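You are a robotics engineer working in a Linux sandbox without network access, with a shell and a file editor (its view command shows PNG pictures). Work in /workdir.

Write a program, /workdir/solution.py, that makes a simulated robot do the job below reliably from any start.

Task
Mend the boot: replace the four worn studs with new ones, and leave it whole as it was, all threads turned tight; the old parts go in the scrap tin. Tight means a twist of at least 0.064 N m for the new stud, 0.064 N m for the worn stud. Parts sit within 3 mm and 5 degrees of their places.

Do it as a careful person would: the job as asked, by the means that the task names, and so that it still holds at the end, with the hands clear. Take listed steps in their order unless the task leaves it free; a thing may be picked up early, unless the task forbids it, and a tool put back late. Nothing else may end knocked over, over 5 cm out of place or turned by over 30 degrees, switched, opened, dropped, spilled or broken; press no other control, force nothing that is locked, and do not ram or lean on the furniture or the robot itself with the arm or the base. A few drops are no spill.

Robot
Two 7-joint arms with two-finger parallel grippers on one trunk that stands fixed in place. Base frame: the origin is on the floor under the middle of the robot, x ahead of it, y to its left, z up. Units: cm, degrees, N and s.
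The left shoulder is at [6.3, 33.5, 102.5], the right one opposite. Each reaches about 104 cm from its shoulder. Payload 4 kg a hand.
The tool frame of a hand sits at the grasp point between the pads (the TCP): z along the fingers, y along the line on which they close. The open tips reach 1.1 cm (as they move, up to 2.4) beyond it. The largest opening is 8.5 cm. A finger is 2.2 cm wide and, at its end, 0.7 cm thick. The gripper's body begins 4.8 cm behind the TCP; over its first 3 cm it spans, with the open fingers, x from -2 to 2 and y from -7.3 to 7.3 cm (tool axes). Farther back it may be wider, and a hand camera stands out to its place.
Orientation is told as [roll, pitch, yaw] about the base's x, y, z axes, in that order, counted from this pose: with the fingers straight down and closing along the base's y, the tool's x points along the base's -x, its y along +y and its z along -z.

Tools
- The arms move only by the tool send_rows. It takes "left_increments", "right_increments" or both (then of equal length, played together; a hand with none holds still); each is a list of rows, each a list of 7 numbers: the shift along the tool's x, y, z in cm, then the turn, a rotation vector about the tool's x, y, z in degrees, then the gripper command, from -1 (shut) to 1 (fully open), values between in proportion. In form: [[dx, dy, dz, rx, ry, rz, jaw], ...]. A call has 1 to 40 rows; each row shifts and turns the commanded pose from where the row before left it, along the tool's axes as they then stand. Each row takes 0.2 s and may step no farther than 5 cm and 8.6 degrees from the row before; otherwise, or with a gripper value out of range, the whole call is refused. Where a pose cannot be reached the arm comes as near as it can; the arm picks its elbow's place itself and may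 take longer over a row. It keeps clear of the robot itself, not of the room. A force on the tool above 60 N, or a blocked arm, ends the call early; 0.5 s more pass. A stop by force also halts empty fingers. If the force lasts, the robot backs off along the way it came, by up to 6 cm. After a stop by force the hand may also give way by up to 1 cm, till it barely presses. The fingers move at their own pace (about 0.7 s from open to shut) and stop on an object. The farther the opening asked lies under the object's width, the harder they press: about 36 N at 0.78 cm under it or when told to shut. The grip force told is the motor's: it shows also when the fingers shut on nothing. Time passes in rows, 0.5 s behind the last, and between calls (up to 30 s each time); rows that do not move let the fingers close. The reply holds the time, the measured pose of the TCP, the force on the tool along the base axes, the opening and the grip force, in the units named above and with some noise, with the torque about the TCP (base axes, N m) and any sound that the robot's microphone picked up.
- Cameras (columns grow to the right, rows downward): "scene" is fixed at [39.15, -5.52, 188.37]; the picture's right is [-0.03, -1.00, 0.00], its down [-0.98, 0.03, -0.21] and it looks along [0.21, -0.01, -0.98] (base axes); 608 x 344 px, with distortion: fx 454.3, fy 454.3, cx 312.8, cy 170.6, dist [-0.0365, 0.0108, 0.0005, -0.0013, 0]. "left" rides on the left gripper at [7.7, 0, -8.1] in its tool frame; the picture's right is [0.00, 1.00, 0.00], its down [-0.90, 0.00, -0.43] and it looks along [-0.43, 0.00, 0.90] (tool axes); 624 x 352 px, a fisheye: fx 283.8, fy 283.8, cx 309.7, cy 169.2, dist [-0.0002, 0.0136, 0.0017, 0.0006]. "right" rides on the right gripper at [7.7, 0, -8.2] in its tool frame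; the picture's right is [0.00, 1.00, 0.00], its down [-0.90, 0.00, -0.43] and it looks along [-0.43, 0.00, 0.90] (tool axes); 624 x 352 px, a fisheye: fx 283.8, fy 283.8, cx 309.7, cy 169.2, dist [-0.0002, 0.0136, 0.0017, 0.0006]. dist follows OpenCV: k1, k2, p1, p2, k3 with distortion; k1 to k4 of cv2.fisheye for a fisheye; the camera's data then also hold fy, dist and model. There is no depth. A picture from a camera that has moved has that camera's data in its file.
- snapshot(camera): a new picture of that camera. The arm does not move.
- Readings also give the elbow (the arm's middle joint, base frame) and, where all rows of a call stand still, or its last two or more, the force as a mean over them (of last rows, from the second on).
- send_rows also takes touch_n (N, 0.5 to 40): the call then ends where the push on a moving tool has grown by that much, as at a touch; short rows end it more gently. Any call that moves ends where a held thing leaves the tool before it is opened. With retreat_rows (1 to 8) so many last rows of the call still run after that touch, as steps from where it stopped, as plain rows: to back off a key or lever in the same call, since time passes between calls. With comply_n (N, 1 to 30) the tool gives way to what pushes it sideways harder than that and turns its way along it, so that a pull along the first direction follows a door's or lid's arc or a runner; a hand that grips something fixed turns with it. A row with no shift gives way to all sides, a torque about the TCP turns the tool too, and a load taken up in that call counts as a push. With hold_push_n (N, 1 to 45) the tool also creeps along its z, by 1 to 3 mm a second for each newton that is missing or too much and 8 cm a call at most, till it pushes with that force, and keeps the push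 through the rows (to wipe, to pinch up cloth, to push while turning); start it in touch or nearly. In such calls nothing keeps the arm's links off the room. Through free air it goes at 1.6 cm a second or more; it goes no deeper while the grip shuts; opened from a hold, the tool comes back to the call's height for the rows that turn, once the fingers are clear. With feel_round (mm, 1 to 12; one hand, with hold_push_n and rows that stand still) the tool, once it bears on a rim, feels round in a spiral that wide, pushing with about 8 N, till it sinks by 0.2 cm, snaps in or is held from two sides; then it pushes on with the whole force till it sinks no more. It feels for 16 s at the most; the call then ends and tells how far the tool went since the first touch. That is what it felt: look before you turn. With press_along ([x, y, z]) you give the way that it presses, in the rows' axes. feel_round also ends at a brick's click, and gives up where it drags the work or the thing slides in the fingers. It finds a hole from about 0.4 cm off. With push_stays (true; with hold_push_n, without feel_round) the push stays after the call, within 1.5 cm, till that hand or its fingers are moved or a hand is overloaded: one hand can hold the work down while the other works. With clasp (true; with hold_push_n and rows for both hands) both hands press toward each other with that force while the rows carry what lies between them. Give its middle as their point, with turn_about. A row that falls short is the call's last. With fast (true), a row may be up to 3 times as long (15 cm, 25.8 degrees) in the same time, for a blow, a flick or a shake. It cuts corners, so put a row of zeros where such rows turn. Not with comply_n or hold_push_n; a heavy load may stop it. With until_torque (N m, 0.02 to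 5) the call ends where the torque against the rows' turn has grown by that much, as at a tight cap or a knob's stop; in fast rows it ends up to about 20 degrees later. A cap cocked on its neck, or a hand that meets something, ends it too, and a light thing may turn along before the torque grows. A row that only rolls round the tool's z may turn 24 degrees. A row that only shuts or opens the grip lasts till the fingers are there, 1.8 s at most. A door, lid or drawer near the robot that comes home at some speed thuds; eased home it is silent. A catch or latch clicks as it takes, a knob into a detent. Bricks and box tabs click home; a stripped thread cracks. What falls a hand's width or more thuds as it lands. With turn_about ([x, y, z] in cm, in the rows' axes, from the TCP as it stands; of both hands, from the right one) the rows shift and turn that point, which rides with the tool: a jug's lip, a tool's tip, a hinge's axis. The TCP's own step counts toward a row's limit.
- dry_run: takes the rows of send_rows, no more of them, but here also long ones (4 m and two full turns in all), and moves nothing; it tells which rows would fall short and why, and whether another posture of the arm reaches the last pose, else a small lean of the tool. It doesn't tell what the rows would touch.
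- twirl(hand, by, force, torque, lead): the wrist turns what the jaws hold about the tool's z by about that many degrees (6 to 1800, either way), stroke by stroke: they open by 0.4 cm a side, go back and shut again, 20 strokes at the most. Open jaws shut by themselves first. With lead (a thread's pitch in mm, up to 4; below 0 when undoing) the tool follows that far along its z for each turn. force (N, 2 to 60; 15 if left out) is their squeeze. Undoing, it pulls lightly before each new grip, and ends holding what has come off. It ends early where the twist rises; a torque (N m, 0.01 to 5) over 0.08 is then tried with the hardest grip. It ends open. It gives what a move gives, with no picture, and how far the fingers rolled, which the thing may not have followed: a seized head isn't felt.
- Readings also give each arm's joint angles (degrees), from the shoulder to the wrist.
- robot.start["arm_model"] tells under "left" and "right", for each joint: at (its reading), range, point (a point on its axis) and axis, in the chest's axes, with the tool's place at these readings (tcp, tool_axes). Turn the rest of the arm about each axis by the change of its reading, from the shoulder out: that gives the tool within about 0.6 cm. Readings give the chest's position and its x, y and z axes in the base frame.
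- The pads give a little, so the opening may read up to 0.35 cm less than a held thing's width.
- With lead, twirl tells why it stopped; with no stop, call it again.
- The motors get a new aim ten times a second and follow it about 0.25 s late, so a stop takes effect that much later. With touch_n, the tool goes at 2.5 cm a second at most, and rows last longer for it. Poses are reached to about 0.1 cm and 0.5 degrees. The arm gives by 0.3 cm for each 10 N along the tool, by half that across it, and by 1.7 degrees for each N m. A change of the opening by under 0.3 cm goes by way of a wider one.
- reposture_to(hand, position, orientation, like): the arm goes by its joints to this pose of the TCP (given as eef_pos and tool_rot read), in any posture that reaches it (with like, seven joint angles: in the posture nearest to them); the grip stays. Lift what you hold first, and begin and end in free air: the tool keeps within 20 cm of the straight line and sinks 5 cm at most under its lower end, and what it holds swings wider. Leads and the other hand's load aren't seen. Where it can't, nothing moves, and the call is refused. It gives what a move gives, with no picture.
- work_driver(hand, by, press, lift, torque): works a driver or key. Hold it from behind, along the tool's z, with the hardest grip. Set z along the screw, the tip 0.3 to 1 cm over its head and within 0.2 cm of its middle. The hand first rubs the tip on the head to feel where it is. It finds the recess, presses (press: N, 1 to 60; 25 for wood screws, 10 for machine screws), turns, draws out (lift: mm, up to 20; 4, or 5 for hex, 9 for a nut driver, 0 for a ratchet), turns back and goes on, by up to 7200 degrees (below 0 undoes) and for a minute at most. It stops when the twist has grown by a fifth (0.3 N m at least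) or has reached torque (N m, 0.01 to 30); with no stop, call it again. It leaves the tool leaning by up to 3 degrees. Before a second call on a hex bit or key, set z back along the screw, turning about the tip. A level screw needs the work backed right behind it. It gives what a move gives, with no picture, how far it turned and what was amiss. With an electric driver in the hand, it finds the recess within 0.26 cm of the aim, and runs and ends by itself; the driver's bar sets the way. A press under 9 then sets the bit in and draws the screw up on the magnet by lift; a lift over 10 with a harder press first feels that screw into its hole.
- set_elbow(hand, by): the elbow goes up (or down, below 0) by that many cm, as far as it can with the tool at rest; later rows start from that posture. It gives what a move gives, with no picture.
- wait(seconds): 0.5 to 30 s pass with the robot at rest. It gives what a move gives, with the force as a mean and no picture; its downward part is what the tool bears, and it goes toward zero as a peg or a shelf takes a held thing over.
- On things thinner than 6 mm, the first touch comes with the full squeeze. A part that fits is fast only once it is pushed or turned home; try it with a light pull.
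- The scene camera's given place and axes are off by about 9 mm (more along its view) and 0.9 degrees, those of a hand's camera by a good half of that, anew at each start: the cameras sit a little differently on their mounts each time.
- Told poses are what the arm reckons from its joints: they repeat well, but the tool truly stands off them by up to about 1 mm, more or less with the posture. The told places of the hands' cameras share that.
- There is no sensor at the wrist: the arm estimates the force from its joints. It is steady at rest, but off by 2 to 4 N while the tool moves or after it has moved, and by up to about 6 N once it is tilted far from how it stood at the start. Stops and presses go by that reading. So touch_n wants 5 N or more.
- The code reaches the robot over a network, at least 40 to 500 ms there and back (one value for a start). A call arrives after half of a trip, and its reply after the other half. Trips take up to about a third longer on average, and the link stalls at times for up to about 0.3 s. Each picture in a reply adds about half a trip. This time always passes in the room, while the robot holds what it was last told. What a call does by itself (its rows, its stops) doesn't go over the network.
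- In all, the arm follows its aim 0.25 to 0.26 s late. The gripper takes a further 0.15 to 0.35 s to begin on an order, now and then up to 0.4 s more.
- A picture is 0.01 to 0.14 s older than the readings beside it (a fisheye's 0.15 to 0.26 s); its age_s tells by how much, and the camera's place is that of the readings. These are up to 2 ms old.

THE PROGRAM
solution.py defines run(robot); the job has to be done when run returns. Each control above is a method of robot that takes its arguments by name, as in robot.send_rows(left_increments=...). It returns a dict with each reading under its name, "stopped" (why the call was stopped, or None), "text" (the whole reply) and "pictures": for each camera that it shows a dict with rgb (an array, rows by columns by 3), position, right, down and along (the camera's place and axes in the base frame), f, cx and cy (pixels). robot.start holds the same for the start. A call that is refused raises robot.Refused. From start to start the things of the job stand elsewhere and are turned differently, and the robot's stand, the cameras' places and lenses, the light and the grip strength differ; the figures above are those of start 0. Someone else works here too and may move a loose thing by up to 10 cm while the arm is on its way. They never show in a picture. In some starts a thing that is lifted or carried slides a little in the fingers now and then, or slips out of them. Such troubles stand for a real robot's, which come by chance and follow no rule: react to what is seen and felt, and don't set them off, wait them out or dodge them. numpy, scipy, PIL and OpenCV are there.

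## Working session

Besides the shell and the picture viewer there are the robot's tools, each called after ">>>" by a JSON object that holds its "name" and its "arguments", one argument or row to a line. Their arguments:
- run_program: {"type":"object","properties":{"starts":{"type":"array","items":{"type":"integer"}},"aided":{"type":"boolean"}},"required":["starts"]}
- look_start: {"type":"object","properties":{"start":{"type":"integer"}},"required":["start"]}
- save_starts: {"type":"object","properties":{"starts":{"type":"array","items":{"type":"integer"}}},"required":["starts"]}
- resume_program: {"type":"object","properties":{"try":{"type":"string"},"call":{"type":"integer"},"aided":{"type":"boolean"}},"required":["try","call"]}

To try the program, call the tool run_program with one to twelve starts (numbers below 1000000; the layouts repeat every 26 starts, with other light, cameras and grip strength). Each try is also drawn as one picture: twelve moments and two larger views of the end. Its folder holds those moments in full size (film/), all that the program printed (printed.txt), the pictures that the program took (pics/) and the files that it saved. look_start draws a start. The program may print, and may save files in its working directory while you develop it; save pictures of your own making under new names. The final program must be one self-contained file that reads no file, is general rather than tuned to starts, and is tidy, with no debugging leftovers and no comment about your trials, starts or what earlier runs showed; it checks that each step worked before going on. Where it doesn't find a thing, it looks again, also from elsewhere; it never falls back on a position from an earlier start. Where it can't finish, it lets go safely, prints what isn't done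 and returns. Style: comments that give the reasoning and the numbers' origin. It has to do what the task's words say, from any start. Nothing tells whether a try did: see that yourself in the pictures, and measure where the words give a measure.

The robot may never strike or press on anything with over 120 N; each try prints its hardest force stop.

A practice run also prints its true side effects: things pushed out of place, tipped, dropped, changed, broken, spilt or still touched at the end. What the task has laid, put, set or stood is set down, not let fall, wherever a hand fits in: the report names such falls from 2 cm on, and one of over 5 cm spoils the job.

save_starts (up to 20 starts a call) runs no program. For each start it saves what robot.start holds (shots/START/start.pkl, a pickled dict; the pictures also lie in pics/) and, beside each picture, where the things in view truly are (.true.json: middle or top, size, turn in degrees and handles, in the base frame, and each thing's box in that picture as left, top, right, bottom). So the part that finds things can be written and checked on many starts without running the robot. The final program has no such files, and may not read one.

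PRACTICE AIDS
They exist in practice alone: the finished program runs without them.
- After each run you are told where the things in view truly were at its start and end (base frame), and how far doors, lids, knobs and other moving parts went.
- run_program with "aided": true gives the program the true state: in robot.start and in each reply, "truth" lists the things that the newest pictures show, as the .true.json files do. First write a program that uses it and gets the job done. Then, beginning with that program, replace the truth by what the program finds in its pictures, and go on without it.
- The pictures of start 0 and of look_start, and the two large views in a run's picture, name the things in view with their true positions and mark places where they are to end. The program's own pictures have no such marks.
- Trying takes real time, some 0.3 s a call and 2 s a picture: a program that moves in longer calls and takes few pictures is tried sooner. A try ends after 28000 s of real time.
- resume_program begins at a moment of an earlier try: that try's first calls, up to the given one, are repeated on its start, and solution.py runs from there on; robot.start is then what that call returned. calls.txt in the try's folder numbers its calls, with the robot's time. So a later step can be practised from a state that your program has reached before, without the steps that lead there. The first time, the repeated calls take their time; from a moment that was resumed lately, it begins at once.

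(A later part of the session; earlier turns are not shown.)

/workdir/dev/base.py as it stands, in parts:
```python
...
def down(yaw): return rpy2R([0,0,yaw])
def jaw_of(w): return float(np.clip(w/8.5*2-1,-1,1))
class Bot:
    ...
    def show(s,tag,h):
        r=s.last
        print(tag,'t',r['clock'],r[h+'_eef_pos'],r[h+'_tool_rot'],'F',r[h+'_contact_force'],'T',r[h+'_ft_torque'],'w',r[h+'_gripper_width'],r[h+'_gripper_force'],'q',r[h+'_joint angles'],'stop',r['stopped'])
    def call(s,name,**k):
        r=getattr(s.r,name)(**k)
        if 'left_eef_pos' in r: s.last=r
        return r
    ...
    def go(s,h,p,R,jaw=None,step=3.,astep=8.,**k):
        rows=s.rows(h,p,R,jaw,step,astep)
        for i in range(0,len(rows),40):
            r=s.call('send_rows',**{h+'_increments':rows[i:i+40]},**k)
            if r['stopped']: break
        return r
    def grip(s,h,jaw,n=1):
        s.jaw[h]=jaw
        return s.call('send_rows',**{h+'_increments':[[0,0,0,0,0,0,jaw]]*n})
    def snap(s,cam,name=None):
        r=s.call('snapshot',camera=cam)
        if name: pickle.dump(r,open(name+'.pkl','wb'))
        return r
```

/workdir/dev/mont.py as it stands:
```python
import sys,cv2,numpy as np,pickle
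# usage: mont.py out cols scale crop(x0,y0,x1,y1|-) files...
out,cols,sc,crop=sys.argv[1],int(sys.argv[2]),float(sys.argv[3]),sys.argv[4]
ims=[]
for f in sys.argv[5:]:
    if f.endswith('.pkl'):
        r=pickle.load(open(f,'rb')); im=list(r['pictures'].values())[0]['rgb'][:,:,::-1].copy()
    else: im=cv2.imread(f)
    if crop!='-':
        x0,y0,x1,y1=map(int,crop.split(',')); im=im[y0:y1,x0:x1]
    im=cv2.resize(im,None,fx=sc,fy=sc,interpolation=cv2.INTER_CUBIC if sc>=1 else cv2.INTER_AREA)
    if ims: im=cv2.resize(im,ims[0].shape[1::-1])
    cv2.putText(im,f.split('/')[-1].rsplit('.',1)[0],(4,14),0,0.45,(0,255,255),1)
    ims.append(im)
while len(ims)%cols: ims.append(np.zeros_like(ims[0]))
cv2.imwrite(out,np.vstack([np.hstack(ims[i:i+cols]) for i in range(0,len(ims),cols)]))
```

>>> {"name": "resume_program", "arguments": {
  "try": "runs/005_start0",
  "call": 27,
  "aided": true
}}

```text
start 0: the program ran to its end; ended at 315 s after 31 calls; force stops 0; side effects: none; picture: runs/006_start0/film.png
truly, at the start (base frame, cm): new stud middle [56.2, -29.8, 76.3], turned 22.0 degrees; new stud middle [72.4, -4.1, 76.3], turned 47.0 degrees; new stud middle [68.7, -19.5, 76.3], turned -29.0 degrees; new stud middle [49.2, -19.3, 76.3], turned -147.0 degrees; new stud middle [60.0, 15.0, 91.4], turned -90.0 degrees; new stud middle [64.0, 15.0, 91.4], turned -90.0 degrees; worn stud middle [59.2, 1.9, 91.0], turned -90.0 degrees; worn stud middle [64.8, 1.9, 91.0], turned -90.0 degrees; worn stud middle [59.3, -3.7, 91.0], turned -90.0 degrees; worn stud middle [64.3, -3.7, 91.0], turned -90.0 degrees; scrap tin top [60.7, 28.2, 75.4], turned -96.0 degrees; rugby boot middle [61.9, 4.2, 85.9], turned -90.0 degrees; stud block middle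 [60.5, -20.0, 75.9], turned -90.0 degrees
truly, at the end (base frame, cm): new stud middle [53.4, -3.0, 76.2], turned -10.0 degrees; new stud middle [72.4, -4.1, 76.3], turned 47.0 degrees; new stud middle [68.7, -19.5, 76.3], turned -29.0 degrees; new stud middle [49.2, -19.3, 76.3], turned -147.0 degrees; new stud middle [60.4, 14.1, 91.4], turned -88.0 degrees; new stud middle [64.4, 14.1, 91.4], turned -90.0 degrees; worn stud middle [59.7, 1.0, 90.9], turned -90.0 degrees; worn stud middle [65.3, 1.0, 90.9], turned -90.0 degrees; worn stud middle [60.9, 28.5, 76.2], turned -97.0 degrees; worn stud middle [64.9, -4.6, 91.0], turned -90.0 degrees; scrap tin top [60.8, 28.5, 75.4], turned -96.0 degrees; rugby boot middle [62.4, 3.4, 85.9], turned -90.0 degrees; iron boot jack middle [62.3, 5.9, 82.0], turned -91.0 degrees; stud block middle [60.5, -20.0, 75.9], turned -90.0 degrees; black polish lid middle [81.0, 1.0, 76.4], turned -80.0 degrees; canvas white lid middle [80.0, 11.0, 76.4], turned -105.0 degrees
, -0.01] w 3.2 0.0 q [-14.0, 48.9, -29.4, 92.9, 30.7, 46.6, 151.5] stop None
grip t 272.2 [56.25, -29.74, 78.08] [-0.1, 0.1, 0.1] F [-0.6, 1.5, 0.1] T [-0.31, -0.08, -0.05] w 1.72 36.1 q [-14.0, 48.8, -29.4, 93.0, 30.7, 46.6, 151.5] stop None
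    []
     new stud [56.2, -29.8, 76.3] 22.0 5 [74.9, 77.8]
    boot [62.4, 3.4, 85.9] -90.0 0
     new stud [56.1, -29.9, 96.3] 22.0 5 [94.9, 97.7]
    boot [62.4, 3.4, 85.9] -90.0 0
over t 277.8 [59.24, -3.67, 98.0] [-0.1, -0.2, 0.0] F [-0.3, 1.8, -1.2] T [-0.35, -0.01, -0.09] w 1.72 35.7 q [16.2, 48.3, -33.6, 51.0, 24.7, 86.2, 138.3] stop None
     new stud [59.1, -3.7, 96.3] 22.0 5 [94.9, 97.8]
    boot [62.4, 3.4, 85.9] -90.0 0
over t 279.9 [59.17, -3.69, 95.01] [0.0, -0.1, 0.1] F [-0.1, 0.4, -0.4] T [-0.05, -0.01, -0.17] w 1.72 36.1 q [15.4, 49.1, -33.5, 55.3, 25.0, 81.6, 137.4] stop None
     new stud [59.1, -3.7, 93.3] 22.0 5 [91.9, 94.7]
    boot [62.4, 3.4, 85.9] -90.0 0
over t 281.5 [59.2, -3.67, 93.97] [0.0, 0.4, 0.1] F [-0.6, -0.3, -1.0] T [-0.02, -0.03, -0.12] w 1.72 35.6 q [15.3, 49.9, -33.4, 55.8, 25.0, 80.7, 137.4] stop None
     new stud [59.1, -3.7, 92.3] 22.0 5 [90.9, 93.7]
    boot [62.4, 3.4, 85.9] -90.0 0
touch t 286.9 [59.14, -3.66, 93.22] [0.1, -0.1, 0.1] F [-1.9, 0.2, 0.7] T [0.19, -0.05, 0.04] w 1.72 36.0 q [15.1, 49.8, -33.3, 57.4, 25.3, 78.9, 136.8] stop stopped in row 20 (right hand): the force on the tool changed by as much as was asked; the commanded pose now lies on the row's line, as far along as the tool got
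    ["stopped in row 20 (right hand): the force on the tool changed by as much as was asked; the commanded pose now lies on the row's line, as far along as the tool got"]
     new stud [59.1, -3.7, 91.5] 22.0 5 [90.1, 92.9]
    boot [62.4, 3.3, 85.9] -90.0 0
wait t 288.6 [59.13, -3.65, 93.22] [0.0, -0.1, 0.1] F [-2.0, -0.4, 0.5] T [0.16, -0.04, 0.03] w 1.72 36.1 q [15.1, 49.8, -33.3, 57.4, 25.3, 78.9, 136.8] stop None
twirl t 311.1 [59.25, -3.61, 93.19] [-0.1, 0.0, 179.6] F [0.4, 0.3, 0.3] T [-0.19, 0.13, 0.05] w 2.6 0.0 q [30.7, 45.9, 4.5, 58.0, -3.5, 76.1, -27.1] stop None
    ['heard: thud', 'fingers rolled: 360.0', 'strokes: 3']
    boot [62.4, 3.4, 85.9] -90.0 0
twirl t 314.1 [59.25, -3.61, 93.19] [-0.1, 0.0, 179.6] F [0.2, 0.4, 0.0] T [-0.18, 0.09, 0.05] w 0.0 28.9 q [30.7, 45.9, 4.5, 58.0, -3.5, 76.1, -27.1] stop the jaws are shut, and hold nothing
    ['fingers rolled: 0.0', 'strokes: 0', 'stopped: the jaws are shut, and hold nothing']
    boot [62.4, 3.4, 85.9] -90.0 0
```

```bash
cd /workdir; d=$(ls -d runs/* | tail -1); echo $d; cut -c1-250 $d/printed.txt
```

```text
runs/006_start0
tin t 253.7 [60.11, 18.22, 100.55] [10.5, -7.3, 0.3] F [0.2, -0.1, 0.4] T [0.09, 0.07, -0.06] w 1.77 35.7 q [42.0, 67.5, -31.5, 1.1, 28.3, 99.1, 137.6] stop None
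tin t 256.6 [60.55, 28.11, 78.56] [14.9, -9.9, 0.2] F [0.0, -0.7, -1.6] T [0.07, 0.1, -0.06] w 1.77 35.7 q [43.7, 80.4, -30.5, 15.4, 28.2, 68.6, 130.4] stop None
     worn stud [61.0, 28.7, 77.0] -94.0 16 [75.9, 78.1]
    boot [61.9, 3.6, 85.9] -91.0 0
     worn stud [60.9, 28.5, 76.2] -97.0 34 [74.9, 77.5]
    boot [61.9, 3.6, 85.9] -91.0 0
     worn stud [60.9, 28.5, 76.2] -97.0 34 [74.9, 77.5]
    boot [61.9, 3.6, 85.9] -91.0 0
above t 268.0 [56.21, -29.78, 81.92] [-0.1, 0.2, -0.4] F [-2.5, -0.1, 0.0] T [-0.11, -0.27, 0.16] w 3.2 0.1 q [-15.1, 45.3, -31.3, 91.5, 28.2, 51.5, 153.0] stop None
at t 270.4 [56.24, -29.72, 78.04] [-0.1, 0.1, 0.1] F [-0.3, 0.7, 0.0] T [-0.19, -0.04, -0.01] w 3.2 0.0 q [-14.0, 48.9, -29.4, 92.9, 30.7, 46.6, 151.5] stop None
grip t 272.2 [56.25, -29.74, 78.08] [-0.1, 0.1, 0.1] F [-0.6, 1.5, 0.1] T [-0.31, -0.08, -0.05] w 1.72 36.1 q [-14.0, 48.8, -29.4, 93.0, 30.7, 46.6, 151.5] stop None
    []
     new stud [56.2, -29.8, 76.3] 22.0 5 [74.9, 77.8]
    boot [62.4, 3.4, 85.9] -90.0 0
     new stud [56.1, -29.9, 96.3] 22.0 5 [94.9, 97.7]
    boot [62.4, 3.4, 85.9] -90.0 0
over t 277.8 [59.24, -3.67, 98.0] [-0.1, -0.2, 0.0] F [-0.3, 1.8, -1.2] T [-0.35, -0.01, -0.09] w 1.72 35.7 q [16.2, 48.3, -33.6, 51.0, 24.7, 86.2, 138.3] stop None
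     new stud [59.1, -3.7, 96.3] 22.0 5 [94.9, 97.8]
    boot [62.4, 3.4, 85.9] -90.0 0
over t 279.9 [59.17, -3.69, 95.01] [0.0, -0.1, 0.1] F [-0.1, 0.4, -0.4] T [-0.05, -0.01, -0.17] w 1.72 36.1 q [15.4, 49.1, -33.5, 55.3, 25.0, 81.6, 137.4] stop None
     new stud [59.1, -3.7, 93.3] 22.0 5 [91.9, 94.7]
    boot [62.4, 3.4, 85.9] -90.0 0
over t 281.5 [59.2, -3.67, 93.97] [0.0, 0.4, 0.1] F [-0.6, -0.3, -1.0] T [-0.02, -0.03, -0.12] w 1.72 35.6 q [15.3, 49.9, -33.4, 55.8, 25.0, 80.7, 137.4] stop None
     new stud [59.1, -3.7, 92.3] 22.0 5 [90.9, 93.7]
    boot [62.4, 3.4, 85.9] -90.0 0
touch t 286.9 [59.14, -3.66, 93.22] [0.1, -0.1, 0.1] F [-1.9, 0.2, 0.7] T [0.19, -0.05, 0.04] w 1.72 36.0 q [15.1, 49.8, -33.3, 57.4, 25.3, 78.9, 136.8] stop stopped in row 20 (right hand): the force on the tool changed by as much as was asked; the c
    ["stopped in row 20 (right hand): the force on the tool changed by as much as was asked; the commanded pose now lies on the row's line, as far along as the tool got"]
     new stud [59.1, -3.7, 91.5] 22.0 5 [90.1, 92.9]
    boot [62.4, 3.3, 85.9] -90.0 0
wait t 288.6 [59.13, -3.65, 93.22] [0.0, -0.1, 0.1] F [-2.0, -0.4, 0.5] T [0.16, -0.04, 0.03] w 1.72 36.1 q [15.1, 49.8, -33.3, 57.4, 25.3, 78.9, 136.8] stop None
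twirl t 311.1 [59.25, -3.61, 93.19] [-0.1, 0.0, 179.6] F [0.4, 0.3, 0.3] T [-0.19, 0.13, 0.05] w 2.6 0.0 q [30.7, 45.9, 4.5, 58.0, -3.5, 76.1, -27.1] stop None
    ['heard: thud', 'fingers rolled: 360.0', 'strokes: 3']
    boot [62.4, 3.4, 85.9] -90.0 0
twirl t 314.1 [59.25, -3.61, 93.19] [-0.1, 0.0, 179.6] F [0.2, 0.4, 0.0] T [-0.18, 0.09, 0.05] w 0.0 28.9 q [30.7, 45.9, 4.5, 58.0, -3.5, 76.1, -27.1] stop the jaws are shut, and hold nothing
    ['fingers rolled: 0.0', 'strokes: 0', 'stopped: the jaws are shut, and hold nothing']
    boot [62.4, 3.4, 85.9] -90.0 0
```

```bash
cd /workdir; python3 dev/mont.py view/a.png 3 1 - runs/006_start0/d[0-3].pkl runs/006_start0/film/0[12]*.png;  python3 dev/mont.py view/b.png 4 2 210,120,410,280 runs/006_start0/d[4-9].pkl runs/006_start0/e?.pkl; ls -la --time-style=full-iso runs/006_start0/*.pkl | cut -c30- | head -20
```

```text
29 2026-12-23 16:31:08.688643054 +0000 runs/006_start0/d0.pkl
34 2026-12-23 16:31:16.381626597 +0000 runs/006_start0/d1.pkl
34 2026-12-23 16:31:20.785877847 +0000 runs/006_start0/d2.pkl
34 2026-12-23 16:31:27.438403765 +0000 runs/006_start0/d3.pkl
23 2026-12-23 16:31:42.430475988 +0000 runs/006_start0/d4.pkl
23 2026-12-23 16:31:47.353655289 +0000 runs/006_start0/d5.pkl
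23 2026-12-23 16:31:52.047746967 +0000 runs/006_start0/d6.pkl
23 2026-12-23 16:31:59.740705319 +0000 runs/006_start0/d7.pkl
27 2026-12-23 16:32:08.067072875 +0000 runs/006_start0/d8.pkl
27 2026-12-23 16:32:14.290420876 +0000 runs/006_start0/d9.pkl
27 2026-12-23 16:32:19.010602052 +0000 runs/006_start0/e0.pkl
27 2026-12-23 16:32:32.773543976 +0000 runs/006_start0/e1.pkl
27 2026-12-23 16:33:31.268782735 +0000 runs/006_start0/f0.pkl
27 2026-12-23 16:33:37.500796773 +0000 runs/006_start0/f1.pkl
```

View /workdir/view/a.png

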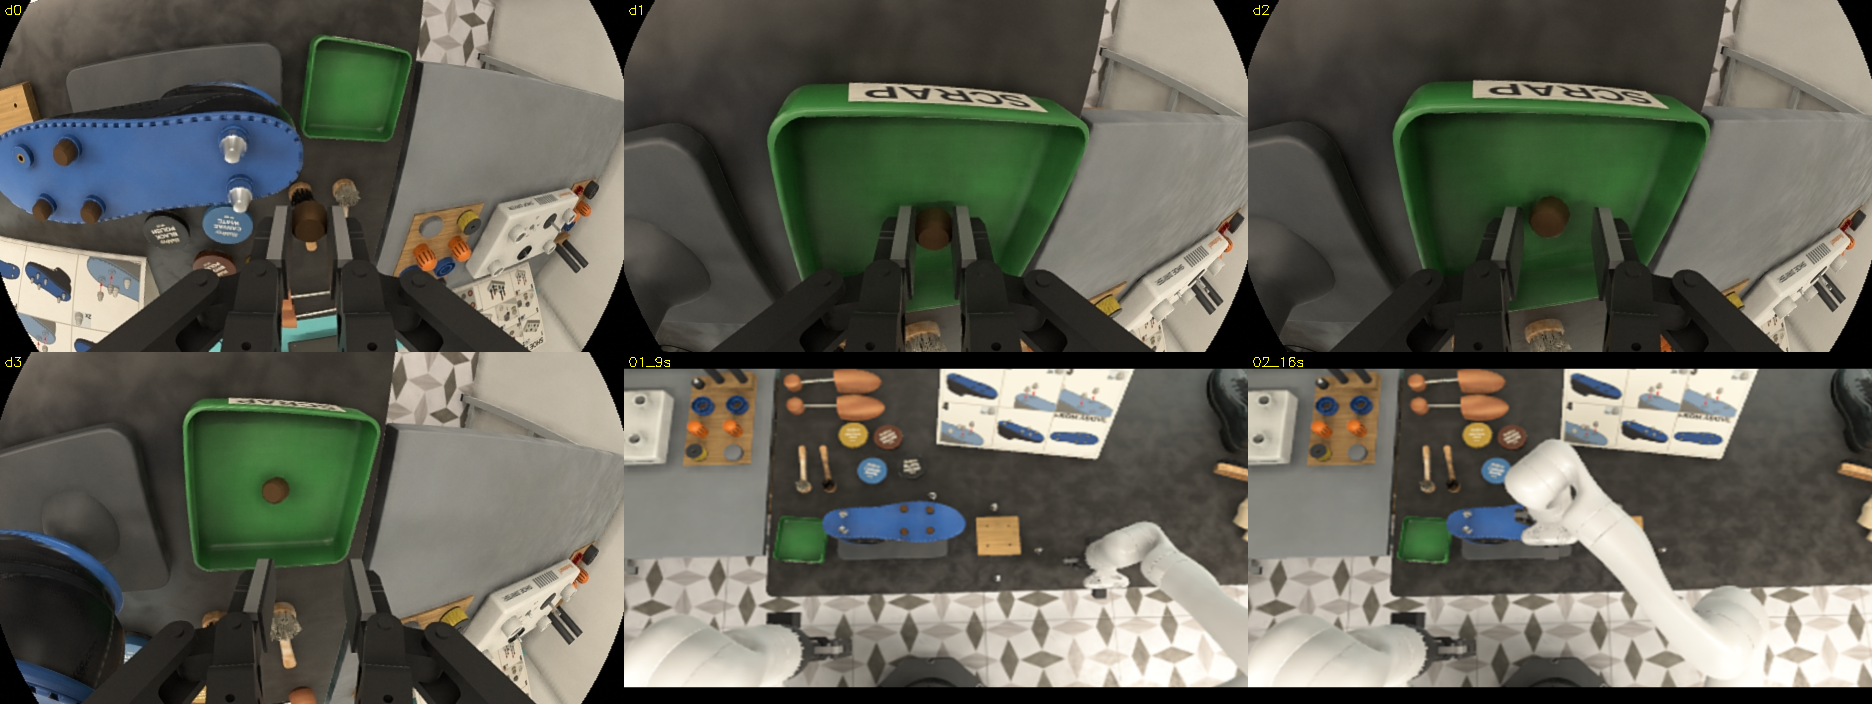

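View /workdir/view/b.png

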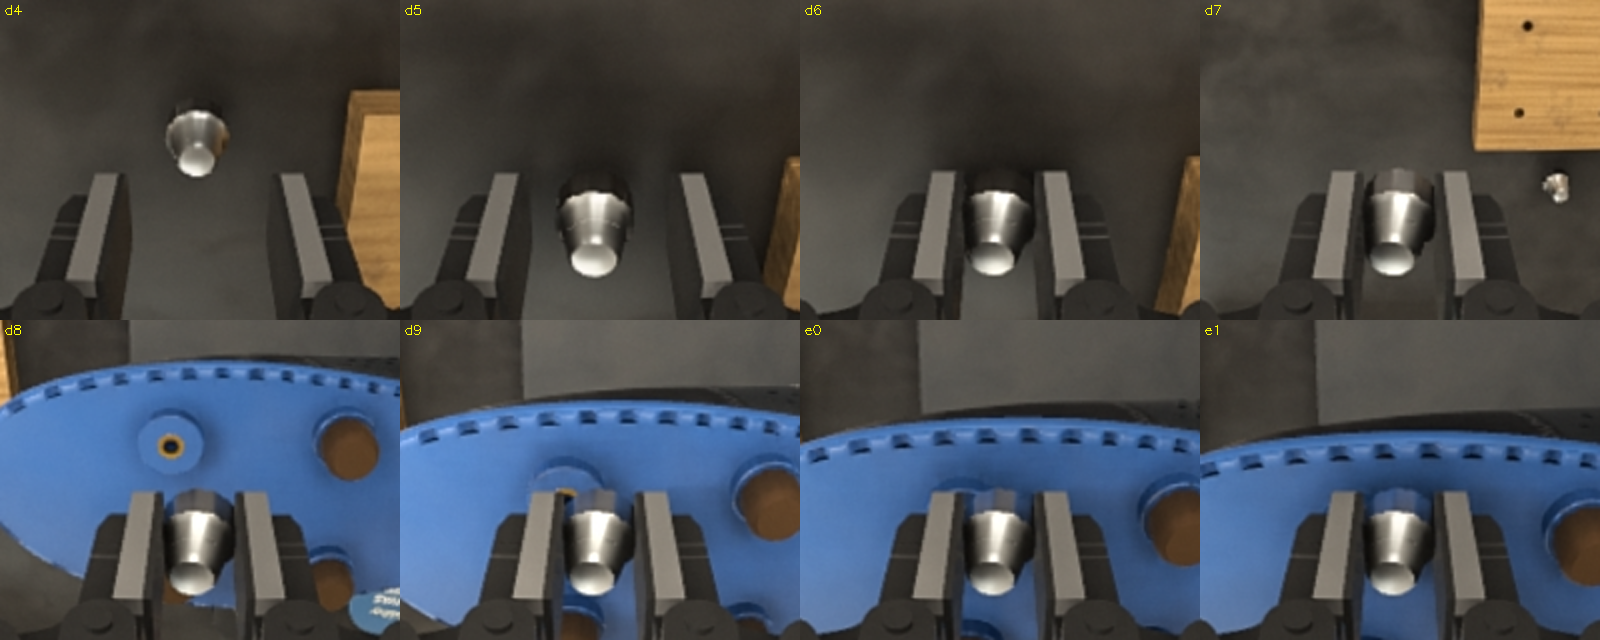

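```bash
cd /workdir
cat >> dev/base.py <<'E'
def tr(r,near=None):
    for t in r.get('truth',[]):
        if 'stud' in t['name'][-4:] and (near is None or np.linalg.norm(np.array(t['centre'][:2])-np.array(near)[:2])<3): print('    ',t['name'],t['centre'],t['yaw'],t['tilt'],t['foot_top_z'])
        if 'rugby' in t['name'] and (near is None or len(near)>2 and near[2]>=0): print('    boot',t['centre'],t['yaw'],t['tilt'])
def extra(r):
    print('   ',[l for l in r['text'].split('\n') if not l.startswith(('left_','right_','chest','clock','right j','left j'))])
E
cat > dev/e4.py <<'E'
def run(robot):
    b=Bot(robot); h='right'
    r=b.snap(h); print(r.keys(), {k:v for k,v in r['pictures'][h].items() if k!='rgb'})
    studs=[t for t in robot.start['truth'] if t['name']=='new stud' and t['centre'][2]<80]
    studs.sort(key=lambda t:t['centre'][0])
    b.go(h,[45,-28,100],down(0),jaw=jaw_of(3.0),step=4.9); b.show('0',h)
    r=b.call('send_rows',right_increments=[[0,0,0,0,0,24,b.jaw[h]]]*12); b.show('roll',h); extra(r)
    r=b.call('send_rows',right_increments=[[0,0,0,0,0,-24,b.jaw[h]]]*12); b.show('roll',h); extra(r)
    try:
        r=b.call('send_rows',right_increments=[[0,0,0,0,0,48,b.jaw[h]]]*6,fast=True); b.show('roll',h); extra(r)
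        r=b.call('send_rows',right_increments=[[0,0,0,0,0,-48,b.jaw[h]]]*6,fast=True); b.show('roll',h); extra(r)
    except robot.Refused as e: print(e)
    k=0
    for t,(z,w) in zip(studs[:2],[(77.7,0),(78.0,1.45)]):
        S=np.array(t['centre'][:2]+[0.]); print('STUD',t,z,w)
        b.go(h,S+[0,0,84],down(0),jaw=jaw_of(3.0),step=4.9)
        b.go(h,S+[0,0,z],down(0),step=2); b.go(h,S+[0,0,z],down(0)); b.show('at',h)
        r=b.grip(h,jaw_of(w)); b.show('grip',h); tr(b.snap(h,'g%d'%k),S[:2]); k+=1
        b.go(h,S+[0,0,z+1],down(0),step=2); tr(b.snap(h,'g%d'%k),S[:2]); k+=1
        r=b.grip(h,-1); b.show('grip',h); tr(b.snap(h,'g%d'%k),S[:2]); k+=1
        b.go(h,S+[0,0,z],down(0),step=0.5)
        r=b.grip(h,jaw_of(3.0));  tr(b.snap(h,'g%d'%k),S[:2]); k+=1
        b.go(h,S+[0,0,84],down(0),step=4)
E
cat dev/base.py dev/e4.py > solution.py
```

```text
(no output)
```

>>> {"name": "run_program", "arguments": {
  "starts": [0,9,12,20],
  "aided": true
}}

```text
start 0: the program ran to its end; ended at 40 s after 31 calls; force stops 0; side effects: none; picture: runs/007_start0/film.png
truly, at the start (base frame, cm): new stud middle [56.2, -29.8, 76.3], turned 22.0 degrees; new stud middle [72.4, -4.1, 76.3], turned 47.0 degrees; new stud middle [68.7, -19.5, 76.3], turned -29.0 degrees; new stud middle [49.2, -19.3, 76.3], turned -147.0 degrees; new stud middle [60.0, 15.0, 91.4], turned -90.0 degrees; new stud middle [64.0, 15.0, 91.4], turned -90.0 degrees; worn stud middle [59.2, 1.9, 91.0], turned -90.0 degrees; worn stud middle [64.8, 1.9, 91.0], turned -90.0 degrees; worn stud middle [59.3, -3.7, 91.0], turned -90.0 degrees; worn stud middle [64.3, -3.7, 91.0], turned -90.0 degrees; scrap tin top [60.7, 28.2, 75.4], turned -96.0 degrees; rugby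 boot middle [61.9, 4.2, 85.9], turned -90.0 degrees; stud block middle [60.5, -20.0, 75.9], turned -90.0 degrees
truly, at the end (base frame, cm): new stud middle [56.2, -29.8, 76.3], turned 22.0 degrees; new stud middle [72.4, -4.1, 76.3], turned 47.0 degrees; new stud middle [68.7, -19.5, 76.3], turned -29.0 degrees; new stud middle [49.3, -19.3, 76.3], turned -147.0 degrees; new stud middle [60.0, 15.0, 91.4], turned -90.0 degrees; new stud middle [64.0, 15.0, 91.4], turned -90.0 degrees; worn stud middle [59.2, 1.9, 91.0], turned -90.0 degrees; worn stud middle [64.8, 1.9, 91.0], turned -90.0 degrees; worn stud middle [59.3, -3.7, 91.0], turned -90.0 degrees; worn stud middle [64.3, -3.7, 91.0], turned -90.0 degrees; scrap tin top [60.7, 28.2, 75.4], turned -96.0 degrees; stud block middle [60.5, -20.0, 75.9], turned -90.0 degrees; rugby boot middle [61.9, 4.2, 85.9], turned -90.0 degrees; iron boot jack middle [62.0, 6.0, 82.0], turned -90.0 degrees; stud leaflet middle [94.8, -27.6, 88.3], turned -98.0 degrees; black polish lid middle [81.0, 1.0, 76.4], turned -80.0 degrees
03]), 'down': array([0.9026, 0.0011, 0.4305]), 'along': array([ 4.305e-01, -6.000e-04, -9.026e-01]), 'f': 283.8, 'cx': 309.7, 'cy': 169.2, 'fy': 283.8, 'dist': array([-0.0002,  0.0136,  0.0017,  0.0006]), 'model': 'fisheye', 'age_s': 0.228}
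0 t 1.9 [45.02, -27.96, 99.97] [-0.1, 0.1, 0.1] F [-0.9, 0.6, 0.1] T [0.01, -0.01, 0.04] w 3.04 0.0 q [-25.0, 19.5, -43.2, 97.6, 14.3, 68.6, 158.3] stop None
roll t 6.8 [44.99, -27.97, 100.0] [-0.2, -0.1, 71.6] F [-0.4, 0.5, 1.1] T [-0.04, -0.01, 0.08] w 3.04 0.0 q [61.1, 48.1, 103.1, 100.6, -46.7, 92.3, -62.9] stop None
    []
roll t 11.3 [45.01, -28.07, 100.04] [0.0, 0.0, -0.3] F [-1.8, 0.1, 2.0] T [-0.21, -0.2, -0.02] w 3.04 0.0 q [-40.9, 52.9, -100.3, 97.1, 51.8, 93.8, 118.6] stop None
    []
row 1 steps farther than a row can; nothing moved
STUD {'name': 'new stud', 'centre': [49.2, -19.3, 76.3], 'size': [1.8, 1.8, 2.6], 'yaw': -147.0, 'tilt': 0, 'foot_top_z': [75.0, 77.6]} 77.7 0
at t 15.8 [49.16, -19.33, 77.7] [0.1, 0.0, -0.2] F [0.4, 0.9, 0.4] T [-0.35, 0.06, 0.06] w 3.04 0.1 q [-22.3, 71.1, -77.3, 103.1, 73.7, 73.9, 103.4] stop None
grip t 17.2 [49.16, -19.33, 77.7] [0.1, 0.0, -0.2] F [0.5, 0.8, 0.5] T [-0.33, 0.07, 0.05] w 1.72 35.9 q [-22.3, 71.1, -77.3, 103.1, 73.7, 73.9, 103.4] stop None
     new stud [49.2, -19.3, 76.3] -147.0 1 [75.0, 77.7]
     new stud [49.2, -19.3, 77.4] -147.0 2 [76.1, 78.8]
grip t 20.0 [49.17, -19.29, 78.77] [-0.4, 0.0, -0.2] F [-0.5, 0.0, 0.9] T [-0.06, -0.07, -0.07] w 1.72 35.5 q [-22.0, 69.9, -77.9, 102.7, 72.4, 74.8, 103.7] stop None
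     new stud [49.2, -19.3, 77.4] -147.0 2 [76.1, 78.8]
     new stud [49.3, -19.3, 76.3] -147.0 0 [75.0, 77.6]
STUD {'name': 'new stud', 'centre': [56.2, -29.8, 76.3], 'size': [1.8, 1.8, 2.6], 'yaw': 22.0, 'tilt': 0, 'foot_top_z': [75.0, 77.6]} 78.0 1.45
at t 30.5 [56.2, -29.95, 77.98] [-0.3, 0.0, -0.2] F [0.1, -0.1, -1.5] T [-0.07, 0.04, -0.09] w 2.99 0.1 q [-32.7, 73.6, -78.1, 92.5, 73.9, 78.1, 123.5] stop None
grip t 31.7 [56.19, -29.95, 77.98] [-0.3, 0.0, -0.2] F [0.5, -0.1, -1.5] T [-0.06, 0.08, -0.08] w 1.72 8.7 q [-32.7, 73.6, -78.1, 92.5, 73.9, 78.1, 123.5] stop None
     new stud [56.2, -29.9, 76.3] 22.0 3 [75.0, 77.7]
     new stud [56.2, -29.7, 77.4] 23.0 3 [76.0, 78.8]
grip t 34.9 [56.17, -29.74, 78.98] [0.2, 0.0, 0.3] F [-0.5, -0.2, -1.3] T [-0.05, -0.01, -0.1] w 1.72 31.1 q [-32.9, 72.8, -78.9, 92.2, 72.8, 78.5, 124.4] stop None
     new stud [56.2, -29.7, 77.4] 23.0 3 [76.0, 78.7]
     new stud [56.2, -29.8, 76.3] 22.0 0 [75.0, 77.6]

start 9: the program ran to its end; ended at 32 s after 31 calls; force stops 0; side effects: none; picture: runs/007_start9/film.png
truly, at the start (base frame, cm): new stud middle [50.2, -28.9, 76.3], turned -171.0 degrees; new stud middle [52.6, -21.9, 76.3], turned -2.0 degrees; new stud middle [69.0, -34.8, 76.3], turned 154.0 degrees; new stud middle [51.2, -35.4, 76.3], turned -81.0 degrees; new stud middle [60.0, 5.0, 91.4], turned -90.0 degrees; new stud middle [64.0, 5.0, 91.4], turned -90.0 degrees; worn stud middle [59.2, -8.1, 91.0], turned -90.0 degrees; worn stud middle [64.8, -8.1, 91.0], turned -90.0 degrees; worn stud middle [59.3, -13.7, 91.0], turned -90.0 degrees; worn stud middle [64.3, -13.7, 91.0], turned -90.0 degrees; scrap tin top [57.9, 18.6, 75.4], turned -84.0 degrees; rugby boot middle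 [61.9, -5.8, 85.9], turned -90.0 degrees
truly, at the end (base frame, cm): new stud middle [50.3, -28.9, 76.3], turned -169.0 degrees; new stud middle [52.6, -21.9, 76.3], turned -2.0 degrees; new stud middle [69.0, -34.8, 76.3], turned 154.0 degrees; new stud middle [51.3, -35.5, 76.3], turned -79.0 degrees; new stud middle [60.0, 5.0, 91.4], turned -90.0 degrees; new stud middle [64.0, 5.0, 91.4], turned -90.0 degrees; worn stud middle [59.2, -8.1, 91.0], turned -90.0 degrees; worn stud middle [64.8, -8.1, 91.0], turned -90.0 degrees; worn stud middle [64.3, -13.7, 91.0], turned -90.0 degrees; scrap tin top [57.9, 18.6, 75.4], turned -84.0 degrees; stud block middle [60.5, -30.0, 75.9], turned -90.0 degrees; rugby boot middle [61.9, -5.8, 85.9], turned -90.0 degrees; iron boot jack middle [62.0, -4.0, 82.0], turned -90.0 degrees; black polish lid middle [81.0, -9.0, 76.4], turned -80.0 degrees; stud leaflet middle [92.4, -39.4, 88.3], turned -89.0 degrees; black polish tin middle [81.0, -9.0, 75.8], turned -80.0 degrees
 'down': array([0.9022, 0.0023, 0.4312]), 'along': array([ 4.312e-01, -3.000e-04, -9.022e-01]), 'f': 283.8, 'cx': 309.7, 'cy': 169.2, 'fy': 283.8, 'dist': array([-0.0002,  0.0136,  0.0017,  0.0006]), 'model': 'fisheye', 'age_s': 0.177}
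0 t 1.7 [44.95, -28.03, 100.01] [-0.1, -0.1, 0.1] F [0.8, -1.6, -0.8] T [0.3, 0.17, 0.33] w 3.05 0.0 q [-38.5, 28.2, -67.8, 97.4, 27.4, 73.1, 144.9] stop None
roll t 6.4 [45.09, -28.0, 100.03] [-0.2, 0.1, 71.9] F [-0.9, -1.9, -0.7] T [0.17, 0.04, 0.24] w 3.05 0.1 q [62.1, 41.5, 95.7, 100.3, -41.3, 85.8, -69.1] stop None
    []
roll t 10.8 [45.01, -28.08, 100.04] [0.2, 0.0, 0.2] F [-1.2, -2.5, -0.8] T [0.34, -0.22, 0.11] w 3.05 0.1 q [-41.1, 52.8, -100.3, 97.2, 51.7, 93.5, 119.4] stop None
    []
row 1 steps farther than a row can; nothing moved
STUD {'name': 'new stud', 'centre': [50.2, -28.9, 76.3], 'size': [1.8, 1.8, 2.6], 'yaw': -171.0, 'tilt': 0, 'foot_top_z': [75.0, 77.6]} 77.7 0
at t 14.7 [50.15, -28.89, 77.68] [0.4, 0.1, -0.1] F [-0.2, -1.1, -1.2] T [0.03, 0.07, 0.16] w 3.05 0.1 q [-35.8, 72.9, -80.1, 104.9, 75.4, 76.0, 114.0] stop None
grip t 15.9 [50.14, -28.9, 77.67] [0.5, 0.1, -0.1] F [-0.2, -1.1, -1.5] T [0.03, 0.1, 0.17] w 1.73 44.2 q [-35.8, 72.9, -80.0, 104.9, 75.4, 76.0, 114.0] stop None
     new stud [50.2, -29.0, 76.4] -170.0 2 [75.0, 77.7]
     new stud [50.3, -29.0, 77.4] -170.0 1 [76.1, 78.8]
grip t 17.9 [50.23, -28.91, 78.75] [-0.2, 0.0, -0.1] F [-0.4, -1.7, -1.2] T [0.13, 0.04, 0.13] w 1.73 43.7 q [-35.4, 71.6, -80.5, 104.5, 74.2, 76.9, 114.2] stop None
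     new stud [50.3, -29.0, 77.4] -170.0 1 [76.1, 78.8]
     new stud [50.3, -28.9, 76.3] -169.0 0 [75.0, 77.6]
STUD {'name': 'new stud', 'centre': [51.2, -35.4, 76.3], 'size': [1.8, 1.8, 2.6], 'yaw': -81.0, 'tilt': 0, 'foot_top_z': [75.0, 77.6]} 78.0 1.45
at t 25.0 [51.2, -35.39, 78.04] [-0.1, 0.0, -0.1] F [-1.5, -0.4, -1.0] T [-0.06, -0.21, 0.32] w 2.95 0.1 q [-43.3, 73.5, -80.9, 103.0, 75.6, 77.9, 123.1] stop None
grip t 26.2 [51.2, -35.38, 78.03] [-0.1, 0.0, 0.0] F [-1.5, -0.4, -0.7] T [-0.06, -0.19, 0.3] w 1.73 7.6 q [-43.3, 73.5, -80.9, 103.0, 75.6, 77.9, 123.1] stop None
     new stud [51.2, -35.5, 76.4] -79.0 1 [75.0, 77.7]
     new stud [51.2, -35.5, 77.3] -79.0 1 [76.0, 78.6]
grip t 28.6 [51.16, -35.38, 79.0] [0.1, 0.3, 0.0] F [0.3, -0.7, -1.7] T [0.05, 0.05, 0.03] w 1.73 37.5 q [-43.4, 72.6, -81.6, 102.5, 74.2, 78.5, 123.8] stop None
     new stud [51.2, -35.5, 77.3] -79.0 1 [76.0, 78.7]
     new stud [51.3, -35.5, 76.3] -79.0 0 [75.0, 77.6]

start 12: the program ran to its end; ended at 35 s after 31 calls; force stops 0; side effects: none; picture: runs/007_start12/film.png
truly, at the start (base frame, cm): new stud middle [48.7, -29.2, 76.3], turned 29.0 degrees; new stud middle [51.2, -36.6, 76.3], turned 40.0 degrees; new stud middle [69.3, -44.2, 76.3], turned 47.0 degrees; new stud middle [71.5, -38.9, 76.3], turned 69.0 degrees; new stud middle [60.0, 0.0, 91.4], turned -90.0 degrees; new stud middle [64.0, 0.0, 91.4], turned -90.0 degrees; worn stud middle [59.2, -13.1, 91.0], turned -90.0 degrees; worn stud middle [64.8, -13.1, 91.0], turned -90.0 degrees; worn stud middle [59.3, -18.7, 91.0], turned -90.0 degrees; worn stud middle [64.3, -18.7, 91.0], turned -90.0 degrees; scrap tin top [60.1, 12.4, 75.4], turned -89.0 degrees; rugby boot middle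 [61.9, -10.8, 85.9], turned -90.0 degrees; scrap tin middle [60.1, 12.4, 76.4], turned -89.0 degrees; iron boot jack middle [62.0, -9.0, 82.0], turned -90.0 degrees
truly, at the end (base frame, cm): new stud middle [57.7, -26.1, 75.8], turned -100.0 degrees; new stud middle [51.3, -36.6, 76.3], turned 39.0 degrees; new stud middle [69.3, -44.2, 76.3], turned 47.0 degrees; new stud middle [71.5, -38.9, 76.3], turned 69.0 degrees; new stud middle [60.0, 0.0, 91.4], turned -90.0 degrees; new stud middle [64.0, 0.0, 91.4], turned -90.0 degrees; worn stud middle [59.2, -13.1, 91.0], turned -90.0 degrees; worn stud middle [64.8, -13.1, 91.0], turned -90.0 degrees; worn stud middle [59.3, -18.7, 91.0], turned -90.0 degrees; worn stud middle [64.3, -18.7, 91.0], turned -90.0 degrees; scrap tin top [60.1, 12.4, 75.4], turned -89.0 degrees; stud block middle [60.5, -35.0, 75.9], turned -90.0 degrees; rugby boot middle [61.9, -10.8, 85.9], turned -90.0 degrees; iron boot jack middle [62.0, -9.0, 82.0], turned -90.0 degrees; scrap tin middle [60.1, 12.4, 76.4], turned -89.0 degrees; stud leaflet middle [88.8, -43.4, 88.3], turned -99.0 degrees
dict_keys(['stopped', 'text', 'taken', 'truth', 'pictures']) {'position': array([ 26.91, -30.2 , 125.32]), 'right': array([1.e-03, 1.e+00, 8.e-04]), 'down': array([ 0.9025, -0.0012,  0.4307]), 'along': array([ 4.307e-01,  3.000e-04, -9.025e-01]), 'f': 283.8, 'cx': 309.7, 'cy': 169.2, 'fy': 283.8, 'dist': array([-0.0002,  0.0136,  0.0017,  0.0006]), 'model': 'fisheye', 'age_s': 0.229}
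0 t 1.7 [45.01, -27.87, 99.97] [-0.2, 0.3, 0.0] F [0.2, -0.4, 0.8] T [-0.06, -0.07, -0.03] w 3.05 0.0 q [133.1, -38.9, 92.4, 100.1, 39.3, 81.0, 132.4] stop None
roll t 6.8 [45.02, -27.97, 99.99] [-0.2, -0.1, 71.9] F [-0.1, -0.2, -1.1] T [-0.03, -0.1, -0.05] w 3.05 0.1 q [168.1, -14.6, 160.1, 99.5, 5.4, 66.7, -117.6] stop None
    []
roll t 11.7 [45.03, -27.99, 100.02] [0.4, 0.0, 0.2] F [0.7, -0.6, -1.4] T [0.03, -0.03, -0.03] w 3.05 0.1 q [136.5, -57.1, 72.9, 100.2, 54.0, 98.1, 115.7] stop None
    []
row 1 steps farther than a row can; nothing moved
STUD {'name': 'new stud', 'centre': [48.7, -29.2, 76.3], 'size': [1.8, 1.8, 2.6], 'yaw': 29.0, 'tilt': 0, 'foot_top_z': [75.0, 77.6]} 77.7 0
at t 15.5 [48.76, -29.17, 77.68] [-0.2, 0.1, -0.1] F [0.2, -0.6, -2.0] T [0.03, -0.16, 0.0] w 3.05 0.0 q [139.9, -77.2, 93.9, 110.9, 79.3, 82.1, 110.2] stop None
grip t 16.7 [48.83, -29.26, 77.67] [-0.2, 0.1, 0.4] F [0.1, -0.5, -2.1] T [0.05, -0.17, 0.03] w 0.0 31.6 q [139.9, -77.3, 93.9, 110.7, 79.4, 82.2, 110.9] stop None
grip t 18.6 [48.61, -29.16, 78.76] [0.2, -0.2, -0.1] F [1.5, -1.4, -2.7] T [0.09, -0.02, -0.18] w 0.0 31.6 q [139.4, -76.2, 92.7, 111.1, 78.1, 82.4, 110.4] stop None
STUD {'name': 'new stud', 'centre': [51.2, -36.6, 76.3], 'size': [1.8, 1.8, 2.6], 'yaw': 40.0, 'tilt': 0, 'foot_top_z': [75.0, 77.6]} 78.0 1.45
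at t 27.1 [51.11, -36.67, 77.96] [0.1, 0.1, -0.1] F [0.8, 0.5, 0.4] T [-0.15, 0.01, 0.01] w 3.0 0.0 q [131.5, -79.0, 92.3, 106.1, 79.9, 84.8, 123.0] stop None
grip t 28.5 [51.15, -36.59, 77.94] [0.1, 0.1, -0.1] F [0.7, 0.9, 0.3] T [-0.22, -0.02, -0.05] w 1.75 13.9 q [131.6, -79.0, 92.3, 106.1, 79.9, 84.8, 122.9] stop None
     new stud [51.2, -36.6, 76.3] 40.0 2 [75.0, 77.7]
     new stud [51.2, -36.6, 77.4] 40.0 2 [76.0, 78.7]
grip t 30.8 [51.18, -36.61, 78.98] [0.1, 0.1, -0.1] F [-0.1, 0.3, -1.4] T [-0.09, -0.16, -0.11] w 1.75 39.0 q [131.5, -78.0, 91.5, 105.6, 78.7, 85.4, 123.3] stop None
     new stud [51.2, -36.6, 77.4] 40.0 2 [76.0, 78.7]
     new stud [51.3, -36.6, 76.3] 39.0 0 [75.0, 77.6]

start 20: the program ran to its end; ended at 33 s after 31 calls; force stops 0; side effects: none; picture: runs/007_start20/film.png
truly, at the start (base frame, cm): new stud middle [68.1, -34.6, 76.3], turned -31.0 degrees; new stud middle [57.4, -39.2, 76.3], turned 26.0 degrees; new stud middle [67.2, -41.0, 76.3], turned 167.0 degrees; new stud middle [49.6, -33.6, 76.3], turned -156.0 degrees; new stud middle [60.0, 5.0, 91.4], turned -90.0 degrees; new stud middle [64.0, 5.0, 91.4], turned -90.0 degrees; worn stud middle [59.2, -8.1, 91.0], turned -90.0 degrees; worn stud middle [64.8, -8.1, 91.0], turned -90.0 degrees; worn stud middle [59.3, -13.7, 91.0], turned -90.0 degrees; worn stud middle [64.3, -13.7, 91.0], turned -90.0 degrees; scrap tin top [63.0, 18.1, 75.4], turned -82.0 degrees; rugby boot middle [61.9, -5.8, 85.9], turned -90.0 degrees; stud block middle [60.5, -30.0, 75.9], turned -90.0 degrees
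truly, at the end (base frame, cm): new stud middle [68.1, -34.6, 76.3], turned -31.0 degrees; new stud middle [57.4, -39.2, 76.3], turned 26.0 degrees; new stud middle [67.2, -41.0, 76.3], turned 167.0 degrees; new stud middle [49.5, -33.6, 76.3], turned -156.0 degrees; new stud middle [60.0, 5.0, 91.4], turned -90.0 degrees; new stud middle [64.0, 5.0, 91.4], turned -90.0 degrees; worn stud middle [59.2, -8.1, 91.0], turned -90.0 degrees; worn stud middle [64.8, -8.1, 91.0], turned -90.0 degrees; worn stud middle [59.3, -13.7, 91.0], turned -90.0 degrees; worn stud middle [64.3, -13.7, 91.0], turned -90.0 degrees; scrap tin top [63.0, 18.1, 75.4], turned -82.0 degrees; stud block middle [60.5, -30.0, 75.9], turned -90.0 degrees; stud leaflet middle [87.0, -39.4, 88.3], turned -96.0 degrees; rugby boot middle [61.9, -5.8, 85.9], turned -90.0 degrees; iron boot jack middle [62.0, -4.0, 82.0], turned -90.0 degrees; black polish lid middle [81.0, -9.0, 76.4], turned -80.0 degrees
own': array([ 0.9015, -0.0015,  0.4328]), 'along': array([ 4.329e-01,  4.000e-04, -9.015e-01]), 'f': 283.8, 'cx': 309.7, 'cy': 169.2, 'fy': 283.8, 'dist': array([-0.0002,  0.0136,  0.0017,  0.0006]), 'model': 'fisheye', 'age_s': 0.188}
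0 t 1.5 [44.95, -27.99, 99.94] [0.0, 0.3, 0.0] F [-2.1, -0.7, -1.1] T [0.01, -0.52, 0.07] w 3.04 0.0 q [132.8, -36.3, 95.4, 100.3, 36.8, 78.8, 135.4] stop None
roll t 6.7 [44.96, -27.98, 100.05] [0.0, 0.0, 71.9] F [-1.3, -0.1, -0.5] T [-0.13, -0.21, -0.03] w 3.04 0.1 q [169.4, -14.5, 161.8, 99.4, 4.9, 66.8, -117.1] stop None
    []
roll t 11.5 [44.97, -27.98, 99.93] [0.1, 0.0, 0.2] F [-1.4, 0.0, -0.6] T [0.02, -0.16, -0.05] w 3.04 0.0 q [137.3, -58.5, 71.5, 100.3, 55.1, 99.8, 114.2] stop None
    []
row 1 steps farther than a row can; nothing moved
STUD {'name': 'new stud', 'centre': [49.6, -33.6, 76.3], 'size': [1.8, 1.8, 2.6], 'yaw': -156.0, 'tilt': 0, 'foot_top_z': [75.0, 77.6]} 77.7 0
at t 15.3 [49.69, -33.64, 77.74] [0.0, -0.1, 0.0] F [-1.1, 0.9, 0.1] T [-0.24, -0.17, -0.02] w 3.04 0.1 q [134.3, -80.8, 90.2, 109.5, 81.4, 86.7, 116.4] stop None
grip t 16.9 [49.69, -33.64, 77.74] [0.0, -0.1, 0.0] F [-1.1, 0.7, -0.3] T [-0.26, -0.14, 0.01] w 1.76 44.6 q [134.3, -80.8, 90.2, 109.5, 81.4, 86.7, 116.4] stop None
     new stud [49.6, -33.6, 76.3] -156.0 3 [74.9, 77.7]
     new stud [49.4, -33.6, 77.2] -156.0 3 [75.8, 78.6]
grip t 19.0 [49.54, -33.63, 78.65] [-0.3, 0.3, 0.0] F [-1.1, -1.1, -1.1] T [0.03, -0.29, -0.12] w 1.76 44.8 q [134.4, -79.8, 89.6, 109.2, 80.1, 87.4, 116.5] stop None
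     new stud [49.4, -33.6, 77.2] -156.0 3 [75.8, 78.6]
     new stud [49.5, -33.6, 76.3] -156.0 0 [75.0, 77.6]
STUD {'name': 'new stud', 'centre': [57.4, -39.2, 76.3], 'size': [1.8, 1.8, 2.6], 'yaw': 26.0, 'tilt': 0, 'foot_top_z': [75.0, 77.6]} 78.0 1.45
at t 25.4 [57.42, -39.2, 78.02] [0.0, 0.1, 0.0] F [0.2, 0.2, -0.5] T [-0.06, -0.1, -0.02] w 3.01 0.1 q [134.2, -82.4, 90.4, 92.2, 82.3, 89.4, 133.7] stop None
grip t 26.6 [57.42, -39.19, 78.01] [0.0, 0.1, 0.0] F [0.5, 0.4, -0.3] T [-0.17, -0.02, -0.02] w 1.73 13.1 q [134.2, -82.4, 90.4, 92.2, 82.3, 89.4, 133.7] stop None
     new stud [57.4, -39.2, 76.3] 26.0 2 [75.0, 77.7]
     new stud [57.4, -39.2, 77.4] 26.0 2 [76.0, 78.7]
grip t 28.9 [57.4, -39.2, 79.04] [0.0, 0.1, 0.0] F [-1.3, 0.0, -1.9] T [-0.16, -0.33, -0.07] w 1.73 40.4 q [134.2, -81.4, 89.7, 91.9, 81.3, 90.1, 133.9] stop None
     new stud [57.4, -39.2, 77.4] 26.0 2 [76.0, 78.7]
     new stud [57.4, -39.2, 76.3] 26.0 0 [75.0, 77.6]
```

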